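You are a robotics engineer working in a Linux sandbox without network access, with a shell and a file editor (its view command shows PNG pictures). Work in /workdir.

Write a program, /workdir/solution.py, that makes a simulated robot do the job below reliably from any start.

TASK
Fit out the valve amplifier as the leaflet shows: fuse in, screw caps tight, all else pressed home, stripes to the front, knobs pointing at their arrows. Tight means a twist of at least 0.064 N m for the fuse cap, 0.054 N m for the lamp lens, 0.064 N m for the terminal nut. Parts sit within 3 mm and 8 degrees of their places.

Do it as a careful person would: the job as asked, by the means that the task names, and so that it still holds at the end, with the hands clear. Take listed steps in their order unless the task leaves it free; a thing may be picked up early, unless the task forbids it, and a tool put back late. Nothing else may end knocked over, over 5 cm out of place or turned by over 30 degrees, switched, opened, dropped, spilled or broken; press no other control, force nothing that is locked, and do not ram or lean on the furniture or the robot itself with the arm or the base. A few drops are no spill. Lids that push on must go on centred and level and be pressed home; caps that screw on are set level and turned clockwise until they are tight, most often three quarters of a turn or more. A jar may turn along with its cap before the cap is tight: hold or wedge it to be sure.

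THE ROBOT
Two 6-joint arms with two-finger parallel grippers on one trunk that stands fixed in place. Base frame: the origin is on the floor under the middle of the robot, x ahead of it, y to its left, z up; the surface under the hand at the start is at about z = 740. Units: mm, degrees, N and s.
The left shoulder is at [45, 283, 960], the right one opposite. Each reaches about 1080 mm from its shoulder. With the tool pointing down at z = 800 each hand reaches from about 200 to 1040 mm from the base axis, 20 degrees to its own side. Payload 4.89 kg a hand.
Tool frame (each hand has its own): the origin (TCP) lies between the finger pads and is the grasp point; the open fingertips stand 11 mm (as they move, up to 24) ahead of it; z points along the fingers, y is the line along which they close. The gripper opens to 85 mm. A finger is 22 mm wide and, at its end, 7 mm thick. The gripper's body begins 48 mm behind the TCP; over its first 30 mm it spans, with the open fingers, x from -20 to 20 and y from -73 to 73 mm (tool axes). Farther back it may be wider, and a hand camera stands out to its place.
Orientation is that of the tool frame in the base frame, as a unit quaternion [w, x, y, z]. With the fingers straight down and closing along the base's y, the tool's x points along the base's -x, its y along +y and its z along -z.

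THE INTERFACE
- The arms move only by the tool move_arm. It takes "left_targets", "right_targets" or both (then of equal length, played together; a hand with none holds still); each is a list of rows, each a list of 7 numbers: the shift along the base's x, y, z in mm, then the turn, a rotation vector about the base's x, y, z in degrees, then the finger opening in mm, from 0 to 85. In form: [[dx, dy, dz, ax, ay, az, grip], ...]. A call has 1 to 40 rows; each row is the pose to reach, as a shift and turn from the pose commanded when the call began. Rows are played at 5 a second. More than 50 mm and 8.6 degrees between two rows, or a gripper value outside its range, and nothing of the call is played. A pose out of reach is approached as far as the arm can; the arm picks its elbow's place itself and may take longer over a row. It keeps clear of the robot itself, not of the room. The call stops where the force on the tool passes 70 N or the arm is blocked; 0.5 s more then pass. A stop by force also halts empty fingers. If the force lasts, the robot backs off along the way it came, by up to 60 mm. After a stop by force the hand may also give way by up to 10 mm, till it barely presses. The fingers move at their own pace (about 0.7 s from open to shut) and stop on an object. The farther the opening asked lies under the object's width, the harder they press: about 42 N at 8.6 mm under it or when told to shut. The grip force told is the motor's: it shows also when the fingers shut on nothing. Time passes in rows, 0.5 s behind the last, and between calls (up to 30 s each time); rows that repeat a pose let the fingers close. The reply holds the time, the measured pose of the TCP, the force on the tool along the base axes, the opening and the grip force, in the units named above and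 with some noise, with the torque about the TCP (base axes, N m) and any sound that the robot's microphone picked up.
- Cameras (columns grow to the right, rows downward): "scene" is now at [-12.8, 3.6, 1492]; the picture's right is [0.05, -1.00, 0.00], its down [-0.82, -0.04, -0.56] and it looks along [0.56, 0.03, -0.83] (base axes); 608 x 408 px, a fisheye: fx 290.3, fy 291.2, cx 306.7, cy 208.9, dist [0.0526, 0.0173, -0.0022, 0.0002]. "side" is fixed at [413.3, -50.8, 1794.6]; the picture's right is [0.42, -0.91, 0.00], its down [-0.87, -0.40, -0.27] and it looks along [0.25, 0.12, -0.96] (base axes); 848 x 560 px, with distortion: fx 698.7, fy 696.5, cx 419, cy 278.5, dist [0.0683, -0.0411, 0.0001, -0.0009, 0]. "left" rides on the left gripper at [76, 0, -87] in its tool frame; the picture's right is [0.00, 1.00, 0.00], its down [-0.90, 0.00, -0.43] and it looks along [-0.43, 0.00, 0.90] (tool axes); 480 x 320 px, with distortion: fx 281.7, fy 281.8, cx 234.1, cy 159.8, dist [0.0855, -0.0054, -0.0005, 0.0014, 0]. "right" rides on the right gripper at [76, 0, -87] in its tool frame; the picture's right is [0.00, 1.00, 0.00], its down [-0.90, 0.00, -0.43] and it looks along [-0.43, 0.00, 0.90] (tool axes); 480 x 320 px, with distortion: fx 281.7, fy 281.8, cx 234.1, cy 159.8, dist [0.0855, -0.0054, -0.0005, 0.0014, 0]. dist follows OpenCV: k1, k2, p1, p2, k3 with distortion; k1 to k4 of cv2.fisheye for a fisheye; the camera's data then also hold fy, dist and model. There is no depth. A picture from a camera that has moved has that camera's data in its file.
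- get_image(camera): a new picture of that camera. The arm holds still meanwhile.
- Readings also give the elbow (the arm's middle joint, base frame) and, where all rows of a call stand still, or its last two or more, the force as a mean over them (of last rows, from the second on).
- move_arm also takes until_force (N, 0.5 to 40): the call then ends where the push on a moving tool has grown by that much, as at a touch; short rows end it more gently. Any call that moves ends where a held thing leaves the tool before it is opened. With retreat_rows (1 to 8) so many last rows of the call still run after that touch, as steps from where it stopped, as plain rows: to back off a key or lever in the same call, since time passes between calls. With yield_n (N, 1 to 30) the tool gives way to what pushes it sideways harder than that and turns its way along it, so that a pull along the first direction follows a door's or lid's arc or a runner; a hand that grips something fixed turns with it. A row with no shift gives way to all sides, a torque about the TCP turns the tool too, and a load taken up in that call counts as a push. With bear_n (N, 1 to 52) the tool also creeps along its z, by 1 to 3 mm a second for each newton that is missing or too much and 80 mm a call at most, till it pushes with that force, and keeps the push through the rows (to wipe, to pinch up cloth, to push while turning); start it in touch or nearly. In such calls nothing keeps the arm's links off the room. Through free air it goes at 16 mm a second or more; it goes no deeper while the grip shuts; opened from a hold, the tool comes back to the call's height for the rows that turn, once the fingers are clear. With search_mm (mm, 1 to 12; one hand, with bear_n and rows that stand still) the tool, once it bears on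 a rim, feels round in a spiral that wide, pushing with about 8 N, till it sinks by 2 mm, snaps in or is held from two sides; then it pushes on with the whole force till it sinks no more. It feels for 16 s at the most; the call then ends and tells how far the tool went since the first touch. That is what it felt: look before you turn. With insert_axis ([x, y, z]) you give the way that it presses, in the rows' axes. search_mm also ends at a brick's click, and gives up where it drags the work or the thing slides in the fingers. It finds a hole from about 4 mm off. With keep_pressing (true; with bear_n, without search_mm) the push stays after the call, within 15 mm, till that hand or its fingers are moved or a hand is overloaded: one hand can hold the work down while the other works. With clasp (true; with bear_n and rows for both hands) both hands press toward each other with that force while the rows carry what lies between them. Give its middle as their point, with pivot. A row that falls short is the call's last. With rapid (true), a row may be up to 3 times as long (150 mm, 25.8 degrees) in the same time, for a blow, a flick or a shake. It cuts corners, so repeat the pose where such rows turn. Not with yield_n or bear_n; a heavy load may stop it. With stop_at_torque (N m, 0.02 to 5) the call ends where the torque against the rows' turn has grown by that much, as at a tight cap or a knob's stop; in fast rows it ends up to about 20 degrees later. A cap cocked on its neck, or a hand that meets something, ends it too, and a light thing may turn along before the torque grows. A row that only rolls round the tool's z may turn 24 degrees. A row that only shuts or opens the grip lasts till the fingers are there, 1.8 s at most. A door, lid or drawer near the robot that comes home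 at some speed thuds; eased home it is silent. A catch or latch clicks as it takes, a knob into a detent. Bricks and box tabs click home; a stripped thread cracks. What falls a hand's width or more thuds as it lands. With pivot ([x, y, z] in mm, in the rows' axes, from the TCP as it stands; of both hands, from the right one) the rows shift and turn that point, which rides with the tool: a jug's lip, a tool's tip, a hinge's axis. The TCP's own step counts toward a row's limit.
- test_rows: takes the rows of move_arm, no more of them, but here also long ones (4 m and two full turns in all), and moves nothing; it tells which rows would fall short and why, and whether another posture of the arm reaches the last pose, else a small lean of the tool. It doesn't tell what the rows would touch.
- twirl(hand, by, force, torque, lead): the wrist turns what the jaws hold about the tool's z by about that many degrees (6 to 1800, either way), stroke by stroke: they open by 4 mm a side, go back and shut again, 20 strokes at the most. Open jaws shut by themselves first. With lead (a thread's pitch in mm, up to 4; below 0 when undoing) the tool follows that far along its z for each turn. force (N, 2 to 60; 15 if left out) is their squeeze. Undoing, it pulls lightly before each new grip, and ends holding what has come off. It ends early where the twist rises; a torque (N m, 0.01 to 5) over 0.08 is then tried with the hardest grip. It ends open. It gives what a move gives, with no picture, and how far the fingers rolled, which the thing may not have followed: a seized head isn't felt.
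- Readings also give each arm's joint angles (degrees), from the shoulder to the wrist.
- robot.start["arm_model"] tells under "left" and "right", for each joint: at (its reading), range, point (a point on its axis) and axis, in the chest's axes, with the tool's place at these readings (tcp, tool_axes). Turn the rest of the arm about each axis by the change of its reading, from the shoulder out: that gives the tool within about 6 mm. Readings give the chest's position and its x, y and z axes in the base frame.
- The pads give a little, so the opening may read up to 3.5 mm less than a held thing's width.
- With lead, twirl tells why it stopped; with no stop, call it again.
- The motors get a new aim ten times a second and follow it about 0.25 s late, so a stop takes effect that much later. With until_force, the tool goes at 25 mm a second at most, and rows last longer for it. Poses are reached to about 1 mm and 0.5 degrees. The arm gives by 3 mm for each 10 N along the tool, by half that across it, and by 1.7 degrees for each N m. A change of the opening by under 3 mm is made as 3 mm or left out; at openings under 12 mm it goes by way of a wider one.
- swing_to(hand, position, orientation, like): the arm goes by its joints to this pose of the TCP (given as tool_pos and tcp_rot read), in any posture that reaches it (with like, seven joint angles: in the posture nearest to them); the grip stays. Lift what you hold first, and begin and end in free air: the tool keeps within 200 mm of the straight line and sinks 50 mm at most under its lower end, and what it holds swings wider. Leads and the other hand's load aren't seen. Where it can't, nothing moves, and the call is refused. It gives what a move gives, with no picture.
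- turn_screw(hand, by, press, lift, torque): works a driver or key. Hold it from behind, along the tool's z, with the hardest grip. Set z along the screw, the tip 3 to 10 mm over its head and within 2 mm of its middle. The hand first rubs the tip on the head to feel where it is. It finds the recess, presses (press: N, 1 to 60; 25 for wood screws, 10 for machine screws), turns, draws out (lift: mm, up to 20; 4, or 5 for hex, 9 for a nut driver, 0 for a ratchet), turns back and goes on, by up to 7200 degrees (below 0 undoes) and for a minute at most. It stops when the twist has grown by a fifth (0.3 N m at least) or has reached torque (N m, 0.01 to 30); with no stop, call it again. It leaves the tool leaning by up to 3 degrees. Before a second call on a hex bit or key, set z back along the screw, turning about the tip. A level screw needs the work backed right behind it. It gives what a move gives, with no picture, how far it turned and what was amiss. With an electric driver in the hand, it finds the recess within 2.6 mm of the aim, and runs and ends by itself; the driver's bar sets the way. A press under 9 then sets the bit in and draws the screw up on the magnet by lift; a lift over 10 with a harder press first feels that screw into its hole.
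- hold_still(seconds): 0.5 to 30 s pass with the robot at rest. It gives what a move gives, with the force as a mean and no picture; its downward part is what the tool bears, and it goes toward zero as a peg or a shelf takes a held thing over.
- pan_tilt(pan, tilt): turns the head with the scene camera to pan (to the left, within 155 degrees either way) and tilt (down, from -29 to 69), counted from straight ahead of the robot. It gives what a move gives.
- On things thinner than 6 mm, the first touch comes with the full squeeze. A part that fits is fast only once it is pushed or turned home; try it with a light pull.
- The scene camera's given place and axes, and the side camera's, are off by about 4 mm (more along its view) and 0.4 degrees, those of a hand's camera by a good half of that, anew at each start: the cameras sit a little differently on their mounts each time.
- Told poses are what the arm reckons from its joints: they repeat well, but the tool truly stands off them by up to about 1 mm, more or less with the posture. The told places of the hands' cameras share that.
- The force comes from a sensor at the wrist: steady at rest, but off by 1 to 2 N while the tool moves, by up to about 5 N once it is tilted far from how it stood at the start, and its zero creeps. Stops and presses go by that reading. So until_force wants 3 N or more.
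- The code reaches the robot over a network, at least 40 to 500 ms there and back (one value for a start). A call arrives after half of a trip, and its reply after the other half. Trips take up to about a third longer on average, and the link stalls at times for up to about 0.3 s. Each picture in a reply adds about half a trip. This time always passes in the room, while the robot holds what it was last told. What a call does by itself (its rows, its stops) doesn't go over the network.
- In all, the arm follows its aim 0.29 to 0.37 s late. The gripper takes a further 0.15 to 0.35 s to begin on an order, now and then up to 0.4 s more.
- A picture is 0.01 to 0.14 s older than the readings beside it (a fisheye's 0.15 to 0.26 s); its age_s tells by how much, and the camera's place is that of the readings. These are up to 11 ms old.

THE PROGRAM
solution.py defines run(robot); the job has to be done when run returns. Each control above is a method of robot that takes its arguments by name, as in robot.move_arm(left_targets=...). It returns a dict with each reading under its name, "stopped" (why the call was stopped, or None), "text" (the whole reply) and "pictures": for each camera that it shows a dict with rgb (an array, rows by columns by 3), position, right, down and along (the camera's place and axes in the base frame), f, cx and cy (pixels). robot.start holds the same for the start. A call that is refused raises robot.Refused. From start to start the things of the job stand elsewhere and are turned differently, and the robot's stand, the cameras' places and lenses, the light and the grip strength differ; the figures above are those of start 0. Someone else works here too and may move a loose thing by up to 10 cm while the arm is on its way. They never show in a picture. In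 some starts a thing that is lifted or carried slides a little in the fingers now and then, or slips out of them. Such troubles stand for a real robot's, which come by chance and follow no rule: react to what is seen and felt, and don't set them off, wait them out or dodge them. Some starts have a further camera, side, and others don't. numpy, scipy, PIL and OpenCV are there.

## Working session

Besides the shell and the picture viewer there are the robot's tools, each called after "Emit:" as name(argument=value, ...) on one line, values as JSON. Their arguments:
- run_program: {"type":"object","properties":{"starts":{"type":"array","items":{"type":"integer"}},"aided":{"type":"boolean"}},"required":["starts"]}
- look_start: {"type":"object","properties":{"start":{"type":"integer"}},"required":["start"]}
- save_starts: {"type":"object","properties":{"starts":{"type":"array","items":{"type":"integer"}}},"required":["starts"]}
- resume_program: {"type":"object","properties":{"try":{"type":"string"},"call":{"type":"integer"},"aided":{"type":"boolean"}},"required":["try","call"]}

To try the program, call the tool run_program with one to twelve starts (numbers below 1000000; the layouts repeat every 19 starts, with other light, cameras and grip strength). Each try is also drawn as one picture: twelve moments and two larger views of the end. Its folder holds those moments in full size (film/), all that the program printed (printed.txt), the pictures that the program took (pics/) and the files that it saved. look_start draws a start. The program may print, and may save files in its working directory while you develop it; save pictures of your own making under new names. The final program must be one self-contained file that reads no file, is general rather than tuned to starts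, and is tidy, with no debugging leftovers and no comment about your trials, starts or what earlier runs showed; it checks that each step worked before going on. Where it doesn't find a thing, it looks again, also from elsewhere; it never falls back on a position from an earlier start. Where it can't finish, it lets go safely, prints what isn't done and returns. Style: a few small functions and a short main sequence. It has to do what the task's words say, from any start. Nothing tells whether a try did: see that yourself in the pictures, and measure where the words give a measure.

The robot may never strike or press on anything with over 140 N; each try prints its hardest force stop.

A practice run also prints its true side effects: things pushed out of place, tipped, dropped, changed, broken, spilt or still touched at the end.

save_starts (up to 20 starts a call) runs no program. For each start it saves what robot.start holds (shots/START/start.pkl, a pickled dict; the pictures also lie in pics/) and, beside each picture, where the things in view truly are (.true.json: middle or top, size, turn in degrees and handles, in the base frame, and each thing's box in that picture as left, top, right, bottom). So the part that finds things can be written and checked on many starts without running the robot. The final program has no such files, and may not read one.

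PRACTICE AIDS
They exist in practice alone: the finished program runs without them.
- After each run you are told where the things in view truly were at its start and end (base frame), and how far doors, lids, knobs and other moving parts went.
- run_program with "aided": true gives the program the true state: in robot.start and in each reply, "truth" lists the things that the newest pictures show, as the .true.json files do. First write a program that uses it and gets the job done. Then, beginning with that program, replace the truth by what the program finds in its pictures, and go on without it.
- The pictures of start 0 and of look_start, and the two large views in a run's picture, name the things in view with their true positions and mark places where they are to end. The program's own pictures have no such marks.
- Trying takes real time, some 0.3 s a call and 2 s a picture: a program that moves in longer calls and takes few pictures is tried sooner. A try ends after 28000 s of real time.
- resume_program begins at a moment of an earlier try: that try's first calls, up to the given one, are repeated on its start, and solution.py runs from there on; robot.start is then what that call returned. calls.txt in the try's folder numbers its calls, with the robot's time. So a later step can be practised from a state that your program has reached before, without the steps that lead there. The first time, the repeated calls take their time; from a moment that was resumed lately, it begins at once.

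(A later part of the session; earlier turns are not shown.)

```bash
cd /workdir/dev; wc -l a_core* b_solid* c_things* d_arm* e_parts* f_bench* g_plan* h_skills* i_main* z_dev*; cat e_parts.py
```

```text
   95 a_core.py
  343 b_solid.py
   53 c_things.py
  172 d_arm.py
  223 e_parts.py
  256 f_bench.py
  147 g_plan.py
  297 h_skills.py
   70 i_main.py
  118 z_dev.py
 1774 total


# ---------------------------------------------------------------- the parts

@dataclass(eq=False)
class Kind:
    """A sort of part. Its own frame stands in the middle of its bottom, with x toward its mark."""
    name: str
    profile: list       # (radius, height) from below
    tint: tuple         # logarithms of red over green and of blue over green; None for glass
    holds: tuple        # heights at which the fingertips may take it, best first
    pins: float = 0     # how far its pins stand out below
    mark: tuple = ()    # the ends of its stripe or pointer, as (radius, height)
    period: float = 0   # the turn after which it fits its seat again; 0 if any turn will do
    lead: float = 0     # the pitch of its thread
    flats: float = 0    # the angle between its flats, if it has any

    @property
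    def radius(self):
        return max(r for r, _ in self.profile)

    @property
    def height(self):
        return self.profile[-1][1]

    @property
    def slide(self):
        """How far it may slide down in the fingers and still be held."""
        return np.clip(self.height / 2, 12, 28)


GREY = (0.03, -0.06)
FUSE = Kind("fuse", [(3.1, 0), (3.1, 32)], None, (22,))
FUSE_CAP = Kind("fuse cap", [(9.1, 0), (9.1, 25.5)], GREY, (10,), lead=1.5)
LENS = Kind("lamp lens", [(8.8, 0), (8.8, 9), (7.3, 13.5), (4, 16.5), (1, 17.5)], (0.49, -1.35), (3,), lead=1.25)
BLACK_NUT = Kind("black nut", [(7.6, 0), (7.6, 16)], GREY, (4,), lead=1.0)
RED_NUT = Kind("red nut", [(7.6, 0), (7.6, 16)], (0.8, -0.07), (4,), lead=1.0)
KNOB = Kind("knob", [(11, 0), (11, 16)], GREY, (4,), mark=((4, 16.5), (10, 16.5)), period=360, flats=30)
CAPACITOR = Kind("capacitor", [(13.4, 0), (13.4, 54)], (-0.33, 0.38), (25, 36), 11, ((13.5, 4), (13.5, 40)), 360)
CAN = Kind("screening can", [(15, 0), (15, 56), (13.3, 58)], GREY, (30, 40))
DRIVER = Kind("driver valve", [(10, 0), (10, 40), (7, 47), (3, 50)], None, (22,), 10, period=90)
RECTIFIER = Kind("rectifier", [(16.5, 0), (16, 72), (12, 81), (5, 86)], None, (45, 56), 14, ((17, 3), (17, 17)), 360)
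OUTPUT = Kind("output valve", [(16.7, 0), (16.7, 26), (21.3, 65), (20, 76), (13, 92), (11, 103), (4, 108)],
              None, (52,), 14, ((17, 3), (17, 21)), 360)
RACK_STOCK = [(FUSE, -105, 34, 4), (DRIVER, -105, -34, SHELF), (DRIVER, -35, -34, SHELF), (RECTIFIER, 35, -34, SHELF),
              (OUTPUT, 105, -34, SHELF), (OUTPUT, 105, 34, SHELF)]


@dataclass(eq=False)
class Seat:
    """Where a part belongs on the chassis, as the leaflet shows it."""
    kind: Kind
    at: tuple           # of the part's bottom, when it is home
    entry: float        # how far above home it first meets the seat
    slack: float        # how near to home it comes under a light push once it has entered
    turns: float = 0    # of its thread
    facing: float = -90

    @property
    def snaps(self):
        return not self.turns and self.kind is not FUSE

    @property
    def hover(self):
        return self.entry + max(20, self.kind.slide + 4)

    def place(self, chassis, like=None):
        """The pose of the part at home; of all that will do, the one that is turned most like the given pose."""
        home, period = chassis @ upright(self.at, self.facing), self.kind.period
        turn = 0 if like is None else wrap(bearing(like[:3, 0]) - bearing(home[:3, 0]))
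        return home @ upright(0, period * round(turn / period) if period else turn)

    def holds(self, part, chassis):
        return part.matches(Part(self.kind, self.place(chassis)))


SEATS = [Seat(FUSE, (-128, -62, 52), 20, 9), Seat(FUSE_CAP, (-128, -62, 62), 22, 5, 1.8), Seat(LENS, (-87, -62, 54), 7, 4.7, 2),
         Seat(BLACK_NUT, (128, -62, 55), 13, 7, 6), Seat(RED_NUT, (87, -62, 55), 13, 7, 6),
         *(Seat(KNOB, (x, -62, 53), 11, 6, facing=90) for x in (-42, 0, 42)),
         *(Seat(CAPACITOR, (x, 58, DECK), 11, 8) for x in (-48, 48)),
         *(Seat(DRIVER, (x, -3, DECK), 10, 6.8) for x in (-29, 29)),
         *(Seat(CAN, (x, -3, DECK), 50, 4.2) for x in (-29, 29)),
         Seat(RECTIFIER, (0, 58, DECK), 14, 9), *(Seat(OUTPUT, (x, -3, DECK), 14, 9) for x in (-88, 88))]


def lying_pose(kind, middle, toward):
    """The pose of a part that lies with its middle there and its top toward that bearing."""
    return upright(middle, toward) @ pose((-kind.height / 2, 0, 0), (0, 90, 0))


@dataclass(eq=False)
class Part:
    kind: Kind
    place: np.ndarray
    keyed: bool = False     # whether its turn about its own axis is known
    seated: bool = False    # whether it has been put in its seat, and only awaits the check
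    score: float = 0.0      # how well it stood out in the survey
    quality: float = 0.0    # how well its outline showed when it was last fitted

    @property
    def lies(self):
        return abs(self.place[2, 2]) < 0.7

    @property
    def inverted(self):
        return self.place[2, 2] < -0.7

    @property
    def middle(self):
        return carry(self.place, UP * self.kind.height / 2)

    @property
    def top(self):
        return self.middle[2] + (self.kind.radius if self.lies else self.kind.height / 2)

    @property
    def lift(self):
        """How far it has to be lifted to be clear of what it rests on or in."""
        return 14 + (0 if self.lies else 16 if self.kind is FUSE else self.kind.pins)

    def solids(self):
        kind = self.kind
        shoulder = min(max(z for r, z in kind.profile if r > 0.85 * kind.radius) + 5, kind.height)
        tiers = [(1, 0, shoulder), (0.8, shoulder, kind.height), (0.5, -kind.pins, 0)]
        return [drum(share * kind.radius, bottom, top).moved(self.place) for share, bottom, top in tiers if top > bottom]

    def flipped(self):
        return self.place @ pose(UP * self.kind.height, (180, 0, 0))

    def best_of(self, views):
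        return sorted((v for v in views if v.shows(self.middle)), key=lambda v: np.linalg.norm(v.eye - self.middle))[:6]

    def matches(self, other):
        return self.kind is other.kind and np.linalg.norm(self.middle - other.middle) < 15

    def refit(self, views, reach, solids=()):
        """Correct the pose by the views; returns the number of outline points that were in sight."""
        def outline(eye):
            rows = lathe_outline(self.kind.profile, eye)
            return rows[carry(self.place, rows[:, :3])[:, 2] > floor]

        floor = TABLE + SHELF if self.kind is FUSE and abs(self.middle[2] - TABLE - SHELF) < 2 else 0
        moves = SLIDING * [[1], [1], [80 / self.kind.height]] if self.lies else SLIDING[:2]
        self.place, self.quality, seen = fit(views, outline, self.place, moves, reach, solids)
        return seen

    def weakest_side(self, views, solids=()):
        """How well the outline shows on that one of the part's four sides where it shows worst."""
        kind, sums, counts = self.kind, np.zeros(4), np.zeros(4)
        hidden = [view.in_front(solids, self.middle) for view in views]
        for t in trace(views, partial(lathe_outline, kind.profile), self.place, 0, hidden):
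            out = (t.local / (kind.radius, kind.radius, kind.height / 2) - UP) @ self.place[:3, :3].T
            sides = np.round((bearing(out) - self.lies * bearing(self.place[:3, 2])) / 90).astype(int) % 4
            sums, counts = sums + np.bincount(sides, t.support(), 4), counts + np.bincount(sides, minlength=4)
        return (sums / counts.clip(4)).min()

    def has_tint(self, views, solids=()):
        kind = self.kind
        if kind.tint is None:
            return True
        inside = carry(self.place, [0.3 * kind.radius * spoke(a) + UP * kind.height * z
                                    for a in (0, 120, 240) for z in np.linspace(0.2, 0.8, 5)])
        seen = np.vstack([v.sample(v.project(inside)[None])[0][v.shows(inside, v.in_front(solids, self.middle))] for v in views])
        if not len(seen):
            return False
        red, green, blue = np.log(np.median(seen, 0) + 8)
        misses = np.outer(np.linspace(1, 2, 11), kind.tint) - (red - green, blue - green)
        return np.linalg.norm(misses, axis=1).min() < 0.16 + 0.3 * np.hypot(*kind.tint)

    def mark_in(self, view, solids=()):
        """How plainly the view shows the stripe or pointer, and by how much it stands off the part's x."""
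        radius, height = np.linspace(*self.kind.mark, 8).T[..., None, None]
        angles = np.arange(-180.0, 180)
        lanes = [carry(self.place, radius * spoke(angles) + side * spoke(angles + 90) + UP * height) for side in (-3, 0, 3)]
        left, mid, right = (np.log(view.sample(view.project(lane)).min(-1).clip(0) + 12) for lane in lanes)
        outward = UP if np.ptp(height) == 0 else spoke(angles)
        facing = (unit(view.eye - lanes[1]) * (outward @ self.place[:3, :3].T)).sum(-1)
        shown = view.shows(lanes[1], view.in_front(solids, lanes[1].mean((0, 1)))) & (facing > 0.2)
        score = ((mid - np.maximum(left, right)) * shown).sum(0) / np.maximum(shown.sum(0), 4)
        offsets = wrap(angles - angles[score.argmax()])
        weights = (score - 0.4 * score.max()).clip(1e-9) * (np.abs(offsets) < 30)
        return score.max(), angles[score.argmax()] + np.average(offsets, weights=weights)

    def pattern(self, views, solids=()):
        """How much the bottom's face looks like one, with pins or a dark hollow: 0 if it is unseen, less if it is plain."""
        face = carry(self.place, [r * self.kind.radius * spoke(a) for r in (0.15, 0.35, 0.55, 0.75) for a in range(0, 360, 20)])
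        for view in views:
            shown, square = view.shows(face, view.in_front(solids, face[0])), unit(face[0] - view.eye) @ self.place[:3, 2]
            if square > 0.15 and shown.mean() > 0.8:
                shades = np.log((view.sample(view.project(face[shown])[None]).clip(0) + 8) / (np.median(view.rgb) + 8))
                return square * (shades.std() - 0.3 * np.percentile(shades.mean(-1), 20) - 0.45)
        return 0


def flat_outline(kind, lies):
    """The level above its floor at which a part shows best from above, and its outline there."""
    if not lies:
        radius, level = max(((r, z) for r, z in kind.profile if r > 0.85 * kind.radius), key=lambda corner: corner[1])
        return level, arc(0, radius, np.arange(0, 360, 7.5))
    half, radius = kind.height / 2, kind.radius
    flanks = [line((-half, y * radius, 0), (half, y * radius, 0), 16) for y in (-1, -1, -0.7, -0.35, 0, 0.35, 0.7, 1, 1)]
    ends = [line((x * half, -radius, 0), (x * half, radius, 0), 9) for x in (-1.3, -1.15, -1, -1, 1, 1, 1.15, 1.3)]
    return radius, np.vstack(flanks + ends)


def spot_parts(views, kinds, floor, spread, allowed, solids):
    """Whatever may be one of these kinds of part, standing or lying at the level floor where allowed."""
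    grid, fields, parts = level_grid(*spread, floor, 1.3), {}, []
    allowed = allowed(grid)
    for kind, lies in product(kinds, (False, True)):
        level, rows = flat_outline(kind, lies)
        step = round(level / 4) * 4
        if step not in fields:
            fields[step] = edge_field(views, grid + UP * step, solids)
        yaws = np.arange(0, 180, 300 / kind.height) if lies else [0]
        size = int(np.linalg.norm(rows[:, :2], axis=1).max() / 1.3)
        handicap = 0.5 * busyness(fields[step], size + 7, size + 15)
        for place, score in sightings(fields[step], grid, rows, yaws, 20, allowed, handicap):
            part = Part(kind, lying_pose(kind, place[:3, 3] + UP * level, bearing(place[:3, 0])) if lies else place, score=score)
            near = part.best_of(views)
            if score > 0.12 and len(near) > 1 and part.has_tint(near, solids) and part.refit(near, 8 if lies else 4, solids) > 20:
                parts.append(part)
    return parts
```

```bash
cd /workdir/dev; cat f_bench.py
```

```text
# ---------------------------------------------------------------- the bench

SURVEY_ROWS = [[(440, y, 1010, 0, 0) for y in (437, 312, 187, 62)],
               [(630, y, 1010, 0, 0) for y in (62, 187, 312, 437)],
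               [(850, 350, 1010, -90, 0), (830, 110, 1010, -100, 0), (850, 150, 1010, 80, 0)]]
SURVEY_SHIFTS = np.array([(0, 0, 0, 0, 0), (-45, 60, 0, 20, 0), (-15, -35, 0, -20, 0)])
SCAN_ROW = [(610, y, 1110, 0, 25) for y in range(50, 800, 100)]
CRUISE = 940.0
DECK_LOOKS = [(130, -25, 0), (90, 0, 0), (0, 0, 50), (0, 20, -50), (-90, 0, 0), (-130, -25, 0)]


class Clutter:
    """Whatever else stands on the bench, as columns under the points that a scan found.

    Just behind the farthest of them a wall is reckoned with, and things that may hang on it.
    """
    PITCH, LOW, SHAPE = 7.0, np.array([200, -950, TABLE]), np.array([150, 272, 60])

    def __init__(self, points):
        x, y, z = self.cells(points)
        tops = np.full(self.SHAPE[:2], -1)
        np.maximum.at(tops, (x, y), z)
        tops[[0, -1]] = tops[:, [0, -1]] = -1
        free = np.arange(self.SHAPE[2]) > tops[..., None]
        far = int(np.percentile(x, 99.5)) if len(x) else self.SHAPE[0] - 1
        free[far + 5:] = free[far:, :, -4:] = False
        self.room = distance_transform_edt(free, self.PITCH).astype(np.float32)

    def cells(self, points):
        return tuple(np.moveaxis(((points - self.LOW) / self.PITCH).round().astype(int).clip(0, self.SHAPE - 1), -1, 0))

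    def distance(self, points):
        return self.room[self.cells(points)]


class Bench:
    """What is known of the things on the bench, and how the hands get about among them."""

    def __init__(self, robot):
        self.arms = [Arm(robot, "left"), Arm(robot, "right")]
        self.active = None
        self.chassis = self.rack = self.area = None
        self.cloud = np.zeros((0, 3))
        self.clutter = Clutter(self.cloud)
        self.loose = []         # the parts that wait
        self.fitted = []        # the seats that are done
        self.attempts = Counter()
        self.misses = 0         # how many surveys running have not found everything
        self.first_views, self.first_parts = [], []
        self.doubts = []        # sightings that did not bear a closer look

    def fixtures(self):
        known = [(self.chassis, CHASSIS), (self.rack, [RACK])]
        return [solid.moved(place) for place, solids in known if place is not None for solid in solids]

    def solids(self, without=None):
        parts = self.loose + [Part(seat.kind, seat.place(self.chassis)) for seat in self.fitted]
        return self.fixtures() + [solid for part in parts if part is not without for solid in part.solids()]

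    def room(self, arm, stances, gap, solids, sags=(), enough=12.0, leeway=0.0):
        """How far the hand, its wrist and its load, sunk by these sags, stay from everything; below 0 if out of reach."""
        room = np.where(arm.leeway(stances) > leeway, enough, -99.0)
        if room.max(initial=0) > 0:
            tools, hand = tool_pose(stances[room > 0]), hand_balls(round(gap))
            points, radii = [carry(tools, hand[:, :3]), arm.links(tools)[0]], [hand[:, 3], (60, 60, 65)]
            for solid, sag in product(arm.load.solids() if arm.load else (), sags):
                balls = solid.moved(inverse(arm.tool)).balls()
                points.append(carry(tools, balls[:, :3]) - sag * UP)
                radii.append(balls[:, 3])
            points, radii = np.concatenate(points, 1), np.concatenate(radii)
            free = np.minimum(points[..., 2] - TABLE, self.clutter.distance(points)) - radii
            room[room > 0] = np.minimum(free, clearance(solids + TRUNK, points, radii, enough)).min(1)
        return room

    def route(self, arm, goal, give):
        """The corners of the lowest free way to the goal, or None. It may pass the arm's reckoned limits by give."""
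        start, goal, solids = arm.stance, arm.unwound(goal), self.solids()
        leeway = min(0, arm.leeway(start), arm.leeway(goal)) - give
        sags = np.linspace(0, arm.load.kind.slide, 3) if arm.load else ()

        def room(a, b, sags=sags):
            return self.room(arm, between(a, b, 10, 5), arm.gap, solids, sags, leeway=leeway).min()

        def way_out(end, height):
            """The stance at that height over the end, or else somewhat nearer to the robot, to which the way is free."""
            least, rise = np.clip(room(end, end, [0]) - 3, -50, 1), max(height - end[2], 0)
            overs = (arm.within_reach(end + [-slant * rise, 0, rise, 0, 0]) for slant in (0, 0.3, 0.6))
            return next((over for over in overs if room(end, over, [0]) > least), None)

        lowest = min(start[2], goal[2])
        if np.abs(goal - start).max() < 10 or (lowest > CRUISE or np.hypot(*(goal - start)[:2]) < 60) and room(start, goal) > 9:
            return [goal]
        for height in np.arange(lowest if arm.load else max(lowest, CRUISE), 1130, 15):
            up, over = way_out(start, height), way_out(goal, height)
            if up is not None and over is not None and room(up, over) > 9:
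                return [up, over, goal]
        hub = np.r_[520, 150 * arm.sign, 1050, (start[3] + goal[3]) / 2, 0]
        up, over = (next((way for way in (way_out(end, height) for height in np.arange(1050, TABLE, -15))
                          if way is not None and room(way, hub) > 9), None) for end in (start, goal))
        return None if up is None or over is None else [up, hub, over, goal]

    def travel(self, arm, goal, grip=None):
        """Take the arm to the goal, with the other one out of its way."""
        if self.active not in (None, arm):
            self.park(self.active)
        self.active = arm
        if grip is not None and grip < arm.grip:
            arm.set_grip(grip)
        corners = self.route(arm, goal, 4) or self.route(arm, goal, 50)
        if not corners:
            raise Trouble(f"no free way for the {arm.side} arm")
        for corner in corners:
            if np.abs(corner - arm.stance).max() > 0.9:
                arm.glide(corner)
        if grip is not None and grip > arm.grip:
            arm.set_grip(grip)

    def park(self, arm):
        self.active = arm
        self.travel(arm, arm.mirrored(PARKED))
        self.active = None

    def look_from(self, arm, stance):
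        """A picture from that stance, or from as little above it as gives the hand room."""
        stances = np.array([arm.within_reach(raised(stance, by)) for by in range(0, 120, 20)])
        self.travel(arm, stances[(self.room(arm, stances, 85, self.solids()) > 11).argmax()], 85)
        return arm.look()

    def look_at(self, point, toward, distance, without=None):
        """A picture of the point, from as near to that direction and distance as a hand can get."""
        solids, options = self.solids(without), []
        heading, lean, away = np.array(list(product(range(-180, 180, 15), range(-30, 31, 15), distance + np.arange(0, 160, 50)))).T
        stances = np.c_[np.zeros((len(away), 3)), heading, lean]
        cameras = tool_pose(stances) @ MOUNT
        back = -cameras[:, :3, :3] @ unit(np.array([0, -0.08, 1]))
        stances[:, :3] = point + back * away[:, None] - cameras[:, :3, 3]
        sight = point + back[:, None] * np.arange(15, distance, 6)[:, None]
        hidden = (np.minimum(clearance(solids, sight), self.clutter.distance(sight)).min(1) / -8 + 1).clip(0, 2)
        cost = np.degrees(np.arccos((back @ unit(toward)).clip(-1, 1))) + 0.15 * away + 0.1 * np.abs(lean) + 30 * hidden
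        for arm in self.arms:
            room = np.min([self.room(arm, raised(stances, share * (CRUISE - stances[:, 2]).clip(0)), 85, self.solids(),
                                     enough=15, leeway=-40 * share) for share in (0, 1)], 0)
            total = cost + arm.strain(stances) + 12 * (arm is not self.active) + 1000 * (room < 14)
            options.append((total.min(), arm, stances[total.argmin()]))
        total, arm, stance = min(options, key=lambda option: option[0])
        if total > 1000:
            raise Trouble("no hand gets a look there")
        return self.look_from(arm, stance)

    def survey(self):
        """Look over the whole bench, and find the chassis, the rack and the parts that are still to go in.

        After a survey that missed something, the next one looks from other places.
        """
        first, shift = self.area is None, SURVEY_SHIFTS[self.misses % len(SURVEY_SHIFTS)]
        self.misses += 1
        rows = SURVEY_ROWS + [SCAN_ROW] * first
        for arm in self.arms:
            self.park(arm)
        halves = [[[self.look_from(arm, arm.mirrored(s + shift)) for s in row] for row in rows] for arm in self.arms]
        rows = [sorted(left + right, key=lambda view: view.eye[1]) for left, right in zip(*halves)]
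        views = rows[0] + rows[1] + rows[2]
        chassis = find_plate(views, DECK_MARKS, self.chassis)
        rack = None if chassis is None else find_plate(views, RACK_MARKS, self.rack, [s.moved(chassis) for s in CHASSIS])
        if rack is None:
            raise Trouble("the chassis or the rack is not to be seen")
        self.chassis = chassis
        self.put_rack(rack)
        if first:
            self.loose = [Part(kind, rack @ upright(at, 180), keyed=True) for kind, *at in RACK_STOCK]
            self.sift(scan([rows[0], rows[1], rows[3]]))
            for arm in reversed(self.arms):
                self.set_up_camera(arm)
            self.sift(scan([rows[0], rows[1], rows[3]]))
            self.put_rack(fit(views, lambda eye: RACK_MARKS, rack, PLATE_MOVES, 4, self.fixtures()[:-1])[0])
        self.take_stock(views)
        self.sift(self.cloud)
        if len(self.loose) + len(self.fitted) >= len(SEATS):
            self.misses = 0
        if first:
            corners = [solid.corners() for solid in self.solids()]
            self.area = Delaunay(np.vstack(corners)[:, :2])
            self.first_views, self.first_parts = views, [replace(part) for part in self.loose]

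    def put_rack(self, rack):
        """Take note of the rack's pose. What stands in it goes along; parts that stand in nothing are forgotten."""
        self.loose = [part for part in self.loose if part.place[2, 3] > TABLE + 3 and not part.lies
                      and self.doubts_on(part) < 2]
        for part in self.loose:
            if RACK.moved(self.rack).distance(part.place[:3, 3]) < 2:
                part.place = rack @ inverse(self.rack) @ part.place
        self.rack = rack

    def sift(self, cloud):
        """Strike the points of known things from a scan, which leaves the clutter."""
        if len(cloud):
            self.cloud = cloud[clearance(self.solids(), cloud * [1, 1, 0] + UP * (TABLE + 10)) > 14]
        self.clutter = Clutter(self.cloud)

    def set_up_camera(self, arm):
        middle, views = self.chassis[:3, 3], []
        for turn, lean, aside in DECK_LOOKS:
            heading = bearing(middle - arm.shoulder) + turn * arm.sign
            place = middle + aside * self.chassis[:3, 0] - (3 * lean + 20) * spoke(heading)
            views.append(self.look_from(arm, np.r_[place[:2], 930, heading, lean]))
        self.chassis = calibrate(views, self.chassis)

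    def take_stock(self, views):
        """Find the parts that are still missing: on the table, or else on the rack or the chassis."""
        wanted = Counter(seat.kind for seat in SEATS if seat not in self.fitted) - Counter(part.kind for part in self.loose)
        slabs = self.fixtures()[0], self.fixtures()[-1]
        floors = [(TABLE, BENCH, lambda grid: clearance(slabs, grid + UP) > 5)]
        for slab in slabs[::-1][:2 if self.first_views else 1]:
            corners = slab.corners()
            floors.append((corners[:, 2].max(), (corners.min(0), corners.max(0)), lambda grid, s=slab: s.distance(grid) < 1))
        rated = []
        for floor, spread, allowed in floors:
            solids = [solid for solid in self.solids() if solid.corners()[:, 2].max() > floor + 3]
            parts = spot_parts(views, list(+wanted), floor, spread, allowed, solids)
            rated += [(self.merit(part, views, solids), part) for part in parts]
            self.adopt(rated, wanted, 0.05)
        self.adopt(rated, wanted, 0.01)

    def adopt(self, rated, wanted, least):
        for merit, part in sorted(rated, key=lambda pair: -pair[0]):
            if wanted[part.kind] > 0 and merit > least and clearance(self.solids(), part.middle[None])[0] > 0.6 * part.kind.radius:
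                wanted[part.kind] -= 1
                self.loose.append(part)

    def doubts_on(self, part):
        return sum(map(part.matches, self.doubts))

    def merit(self, part, views, solids):
        """How far a sighting is to be trusted."""
        top, views = np.r_[part.middle[:2], part.top], part.best_of(views)
        sights = [top + np.outer(np.arange(35, 400, 5), unit(view.eye - top)) for view in views]
        merit = part.score * (part.quality + part.weakest_side(views, solids)) / 2
        merit *= sum(self.clutter.distance(sight).min() > 4 for sight in sights) / max(len(sights), 1)
        if merit < 0.035:
            return 0
        side, chassis_side = carry(inverse(self.rack), [part.middle, self.chassis[:3, 3]])[:, 1]
        beyond_rack = side * np.sign(chassis_side) < -100
        remote = np.linalg.norm(part.middle - self.chassis[:3, 3]) > 550
        unusual = part.lies != (part.kind in (CAN, CAPACITOR)) and part.kind is not FUSE_CAP
        merit *= 0.5 ** sum([beyond_rack, remote, unusual, 1.5 * self.doubts_on(part)])
        return merit * 0.4 * (part.kind.tint is not None) if self.is_stranger(part) else merit

    def is_stranger(self, part):
        """Whether the sighting is of something that was there from the first, and was not one of the parts."""
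        if not self.first_views or any(map(part.matches, self.first_parts)):
            return False
        then = replace(part)
        then.refit(part.best_of(self.first_views), 2)
        return then.quality > 0.7 * part.quality
```

```bash
cd /workdir/dev; cat h_skills.py
```

```text
# ---------------------------------------------------------------- looking closely

PLAIN = 0.3     # the contrast from which a stripe or pointer counts as seen


def locate(bench, part, views):
    """Correct a loose part's pose by close views, or else by one more from above."""
    def shows(views):
        best = least = 0.18 if part.lies or part.kind.height > 30 else 0.26
        for reach in (6, 11, 16) if part.lies else (6,):
            seen = replace(before)
            if seen.refit(views, reach, bench.solids(part)) >= 15 and seen.quality - reach / 300 > best:
                part.place, best = seen.place, seen.quality - reach / 300
        return best > least

    before = replace(part)
    if not shows(views) and not shows([bench.look_at(part.middle, UP, 150, part)]):
        bench.doubts.append(before)
        raise Trouble(f"the {part.kind.name} is not where it was seen")


def read_mark(part, view, solids, held=False):
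    """Turn a standing part's pose to where the view shows its mark; returns how squarely that was seen, 0 to 1."""
    if part.lies or part.inverted or not part.kind.mark:
        return 0
    contrast, turn = part.mark_in(view, solids)
    turned = part.place @ upright(0, turn)
    square = abs(unit((view.eye - part.middle)[:2]) @ turned[:2, 0]) * (contrast > PLAIN)
    doubt = 3.5 if held and square > 0.6 else 0 if square > 0.8 else 12
    if square > 0 and (abs(turn) > doubt or not part.keyed):
        part.place, part.keyed = turned, True
    return square


def has_slid(arm, view):
    """Whether the view shows a short held part to have slid in the fingers; if so, its pose is corrected."""
    part = arm.load
    moves = np.c_[[spoke(arm.stance[3]), UP, 0.15 * arm.tool[:3, 1]], np.zeros((3, 3))]
    place, quality, _ = fit([view], lambda eye: lathe_outline(part.kind.profile, eye), pose(-4 * UP) @ part.place, moves, 12)
    slide, ray = (place - part.place)[:3, 3], unit(part.middle - view.eye)
    if part.kind.height > 30 or quality < 0.4 or np.linalg.norm(slide - 0.7 * (slide @ ray) * ray) < 2.8:
        return False
    part.place, part.keyed = place, False
    return True


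def find_mark(bench, part):
    """Go round a standing part until its mark has been seen from straight ahead."""
    front, glimpses = bearing(np.array([300, 0, 0]) - part.middle), 0
    for angle in (0, 120, -120, 60, -60, 180, 0):
        side = part.place[:3, 0] if part.keyed else spoke(front + angle)
        if part.kind.flats:
            side = 0.4 * side * np.sign(side @ spoke(front))
        view = bench.look_at(part.middle, UP + 1.2 * side, 150, part)
        locate(bench, part, [view])
        square = read_mark(part, view, bench.solids(part))
        glimpses += square > 0
        if square > 0.8 or glimpses > 1:
            return
    bench.doubts.append(replace(part))
    raise Trouble(f"the mark of the {part.kind.name} is not to be seen")


def find_bottom(bench, part):
    """Look at both ends of a lying part: its top is the plainer one."""
    views = [bench.look_at(part.middle, UP + side * part.place[:3, 2], 160, part) for side in (-1, 1)]
    locate(bench, part, views)
    part.place = max(part.place, part.flipped(), key=lambda place: Part(part.kind, place).pattern(views, bench.solids(part)))


def refit_chassis(bench, view, covers):
    """The chassis's pose as this very view shows it, which takes out the arm's own error."""
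    covers = covers + [solid for solid in bench.solids()[1:]]
    moves = np.vstack([SLIDING, SHIFTS[2]]) * [[1], [1], [0.3], [0.4]]
    chassis, quality, seen = fit([view], lambda eye: DECK_MARKS, bench.chassis, moves, 3, covers=covers)
    if seen > 25 and quality < 0.3:
        raise Trouble("the chassis is not where it was seen")
    return chassis if seen > 25 else bench.chassis


# ---------------------------------------------------------------- handling

# Tries at getting a part in: a shift ahead and aside, a turn, and how to feel about there, if at all.
NEAR_DABS = [(x, y, 0, None) for x, y in ((0, 0), (1.3, 0), (-1.3, 0), (0, 1.3), (0, -1.3))]
HOLE_DABS = [(x, y, 0, None) for x, y in sorted(product((0, 2, -2, 4, -4), (0, 2, -2)), key=np.linalg.norm)]
TURNED_DABS = [(0, 0, turn, None) for turn in (5, -5, 10, -10)]
SEARCHES = [(0, 0, 0, Arm.search), (0, 0, 0, partial(Arm.search, spread=6))]
TALL_DABS = [HOLE_DABS[0], *TURNED_DABS[:2], *HOLE_DABS[1:5], *TURNED_DABS[2:], *HOLE_DABS[5:11], SEARCHES[0]]
TRIES = {CAPACITOR: SEARCHES + [(0, 0, turn, Arm.search) for turn in (7, -7)], RECTIFIER: TALL_DABS, OUTPUT: TALL_DABS,
         DRIVER: NEAR_DABS + [(x, y, -48, Arm.sweep) for x, y, *_ in NEAR_DABS] + SEARCHES[:1]}


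def take_hold(bench, part, move):
    """Shut the fingers on the part as planned; declines if a last look shows it to lie otherwise."""
    arm, planned = move.arm, replace(part)
    arm.tried = np.vstack([arm.tried, move.pick, move.pick * [1, 1, 1, 1, -1] + [0, 0, 0, 180, 0]])
    bench.travel(arm, backed(move.pick, standoff(move.pick, move.opening, part.top)), move.opening)
    view = arm.look()
    locate(bench, part, [view])
    read_mark(part, view, bench.solids(part))
    if np.linalg.norm(part.middle - planned.middle) > 3 or np.linalg.norm(turn_between(planned.place, part.place)) > 8:
        arm.tried = arm.tried[:-2]
        return False
    pick = stance_of(part.place @ inverse(planned.place) @ tool_pose(move.pick))
    bench.travel(arm, backed(pick, standoff(pick, move.opening, part.top)), move.opening)
    if arm.feel(pick, 6, 4):
        raise Trouble(f"the fingers met something on their way to the {part.kind.name}")
    arm.set_grip(0)
    if not -4.5 < arm.gap - move.width < 3:
        arm.set_grip(move.opening)
        bench.doubts.append(replace(part))
        raise Trouble(f"the fingers did not close on the {part.kind.name}")
    bench.loose.remove(part)
    arm.load, arm.origin = part, settled(part, pick)
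    arm.hold = pose(carry(inverse(arm.tool), pick[:3]) * [1, 0, 1]) @ inverse(tool_pose(pick)) @ arm.origin
    return True


def lift(arm):
    if arm.feel(raised(arm.stance, arm.load.lift), 30, 4):
        raise Trouble(f"the {arm.load.kind.name} sticks")


def lower_into(arm, place, tries, slack, snaps=False):
    """Feel the held part down till it is within slack of the place, or has snapped in, or stands caught there."""
    def height():
        return arm.stance[2] - goal[2]

    def is_down():
        return arm.snapped or -3 < height() < slack

    def has_entered():
        caught = not is_down() and arm.is_caught()
        if snaps and (caught or is_down()) and not arm.snapped:
            caught &= height() - 1.5 > arm.sink(goal[2], 18, 1)
        return caught or is_down()

    kind, hover = arm.load.kind, arm.stance[2]
    for ahead, aside, turn, feel_about in tries:
        shift = upright(0, arm.stance[3])[:3, :2] @ (ahead, aside)
        goal = arm.stance_for(pose(shift) @ place @ upright(0, turn))
        arm.glide(raised(goal, hover - goal[2]))
        arm.snapped = False
        touch = arm.sink(goal[2], 9 if snaps and kind.pins else 5)
        if has_entered():
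            return
        if feel_about:
            feel_about(arm)
            if (is_down() or height() < touch - 2) and has_entered():
                return
        arm.rise(hover - arm.stance[2])
    arm.load.keyed = False
    raise Trouble(f"the {kind.name} does not go in")


def release(bench, arm, place):
    """Leave the held part at this pose: open the fingers, and draw them back gently."""
    part, arm.load = arm.load, None
    part.place, part.keyed = place, part.keyed and not part.lies
    bench.loose.append(part)
    arm.set_grip(max(arm.gap + 9, 15))
    arm.glide(backed(arm.stance, standoff(arm.stance, arm.gap, part.top)), 3 if part.lies else 15)


def set_down(bench, arm, place):
    """Stand or lay the held part on the table, or put its pins in a hole of the rack."""
    rest, goal = Part(arm.load.kind, place), arm.stance_for(place)
    bench.travel(arm, raised(goal, rest.lift + (0 if rest.lies else rest.kind.slide - 10)))
    if rest.lift > 14:
        lower_into(arm, place, HOLE_DABS, 7)
    else:
        arm.sink(goal[2] - 6, 4)
    release(bench, arm, pose((arm.load.middle - rest.middle) * [1, 1, 0]) @ place)


def screw_tight(bench, arm, seat):
    """Turn the held part down its thread until the twist has risen in two strokes running."""
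    part, arm.load, stops = arm.load, None, 0
    bench.loose.append(part)
    for _ in range(int(360 * (seat.turns + 3) / STROKE)):
        stops = stops + 1 if arm.stroke(part.kind.lead) else 0
        if stops == 2:
            part.place, part.seated = seat.place(bench.chassis), True
            return arm.rise(standoff(arm.stance, arm.gap, part.top + seat.slack))
    raise Trouble(f"the {part.kind.name} does not screw down")


def install(bench, arm, seat, target):
    """Bring the held part into its seat and make it fast."""
    part = arm.load
    bench.travel(arm, raised(arm.stance_for(seat.place(bench.chassis, target)), seat.hover))
    view = arm.look()
    if part.kind.pins:
        read_mark(part, view, [], held=True)
    slid = has_slid(arm, view)
    arm.hold = inverse(arm.tool) @ part.place
    if slid:
        return set_down(bench, arm, arm.origin)
    home = seat.place(refit_chassis(bench, view, part.solids()), target)
    bench.attempts[seat] += 1
    lower_into(arm, home, TRIES.get(part.kind, SEARCHES), seat.slack, seat.snaps)
    if seat.turns:
        screw_tight(bench, arm, seat)
    else:
        part.seated = True
        release(bench, arm, home)


def fingertip_over(bench, point, solids, way=0 * UP):
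    """The arm and the stance that best set the shut fingertips on the point and can go that way from there."""
    heading, lean = np.array(list(product(range(0, 360, 15), (0, 8, -8, 16, -16, 25, -25))), float).T
    stances = np.c_[np.tile(point, (len(lean), 1)), heading, lean]
    stances[:, :3] -= (tool_pose(stances)[:, :3, 0] * 9 * np.sign(lean)[:, None])
    stances, options = backed(stances, fingertip(0)), []
    for arm in bench.arms:
        room = np.min([bench.room(arm, stances + np.r_[shift, 0, 0], 0, solids) for shift in (-2 * UP, 30 * UP, way)], 0)
        cost = crowding(room) + arm.strain(stances) + np.abs(lean) + 4 * (arm is not bench.active)
        cost += np.abs(wrap(heading - arm.stance[3])) / 200 + np.abs(spoke(heading + 90) @ way) / 5
        options.append((cost.min(), arm, stances[cost.argmin()]))
    cost, arm, stance = min(options, key=lambda option: option[0])
    if not np.isfinite(cost):
        raise Trouble("no fingertip gets there")
    return arm, stance


def press(bench, part, seat, force):
    """Press on the top of the part in its seat; returns how far above home it stands."""
    top = carry(seat.place(bench.chassis), UP * seat.kind.height)
    arm, stance = fingertip_over(bench, top, [s for s in bench.solids(part) if s.distance(top) > 12])
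    bench.travel(arm, raised(stance, seat.slack + 15), 0)
    height = arm.sink(stance[2], force)
    arm.rise(seat.slack + 15 - height)
    return height


def is_home(bench, part, seat):
    """Feel whether the seated part is home, pressing it there if it is a push fit, and see where a knob points."""
    for force in (25, 36) if seat.snaps else (4,):
        height = press(bench, part, seat, force)
        if height < 3:
            break
    if height < -3:
        bench.loose.remove(part)
        raise Trouble(f"the {part.kind.name} is not in its seat")
    if part.kind is KNOB:
        find_mark(bench, part)
    part.seated = height < 3 and (part.kind is not KNOB or abs(turn_between(seat.place(bench.chassis), part.place)[2]) < 5)
    part.place = pose(UP * height * (height > 3)) @ part.place
    return part.seated


def inspect(bench):
    """Look over the fitted parts. Those that do not show plainly have to be checked again."""
    middle = carry(bench.chassis, UP * DECK)
    views = [bench.look_at(middle, UP + bench.chassis[:3, :3] @ side, 230) for side in ((-0.3, -0.5, 0), (0.3, -0.5, 0), (0, 0.3, 0))]
    for seat in [seat for seat in bench.fitted if seat.kind not in (FUSE, DRIVER)]:
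        seen = Part(seat.kind, seat.place(bench.chassis))
        seen.refit(views, 0, [solid for solid in bench.solids() if np.hypot(*(solid.at[:2, 3] - seen.middle[:2])) > 5])
        if seen.quality < 0.28:
            bench.fitted.remove(seat)
            bench.loose.append(Part(seat.kind, seat.place(bench.chassis), keyed=True, seated=True))


def roll_out(bench, part):
    """Roll a hemmed-in part toward more room, under the shut fingertips."""
    def room_toward(way):
        points = part.middle + np.array([far * way + high * UP for far in (20, 40, 60) for high in (0, 70)])
        return np.minimum(clearance(solids, points, enough=80), bench.clutter.distance(points)).sum()

    solids = bench.solids(part)
    way = max(spoke(bearing(part.place[:3, 2]) + np.array([90, -90])), key=room_toward)
    start = part.middle + UP * part.kind.radius - 7 * way
    arm, stance = fingertip_over(bench, start, solids, 30 * way)
    bench.travel(arm, raised(stance, 20), 0)
    arm.sink(stance[2], 3, 1)
    arm.feel(arm.stance + np.r_[30 * way - UP, 0, 0], 12)
    arm.rise(20)
    part.place = nudged(part.place, np.r_[11 * way, 0, 0, 0])


def let_go(bench):
    """After a trouble: put back what the hand holds, and draw the hand clear."""
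    arm = bench.active
    if arm is None:
        return
    with suppress(Trouble):
        ways = [raised(arm.stance, 20)] if arm.load else [backed(arm.stance, 40), raised(arm.stance, 40)]
        arm.feel(max(ways, key=lambda stance: min(arm.leeway(stance), 0)), 20, 5)
    with suppress(Trouble):
        if arm.load:
            set_down(bench, arm, arm.origin)
    with suppress(Trouble):
        if arm.load:
            arm.sink(TABLE, 4, 3)
            release(bench, arm, arm.load.place)
```

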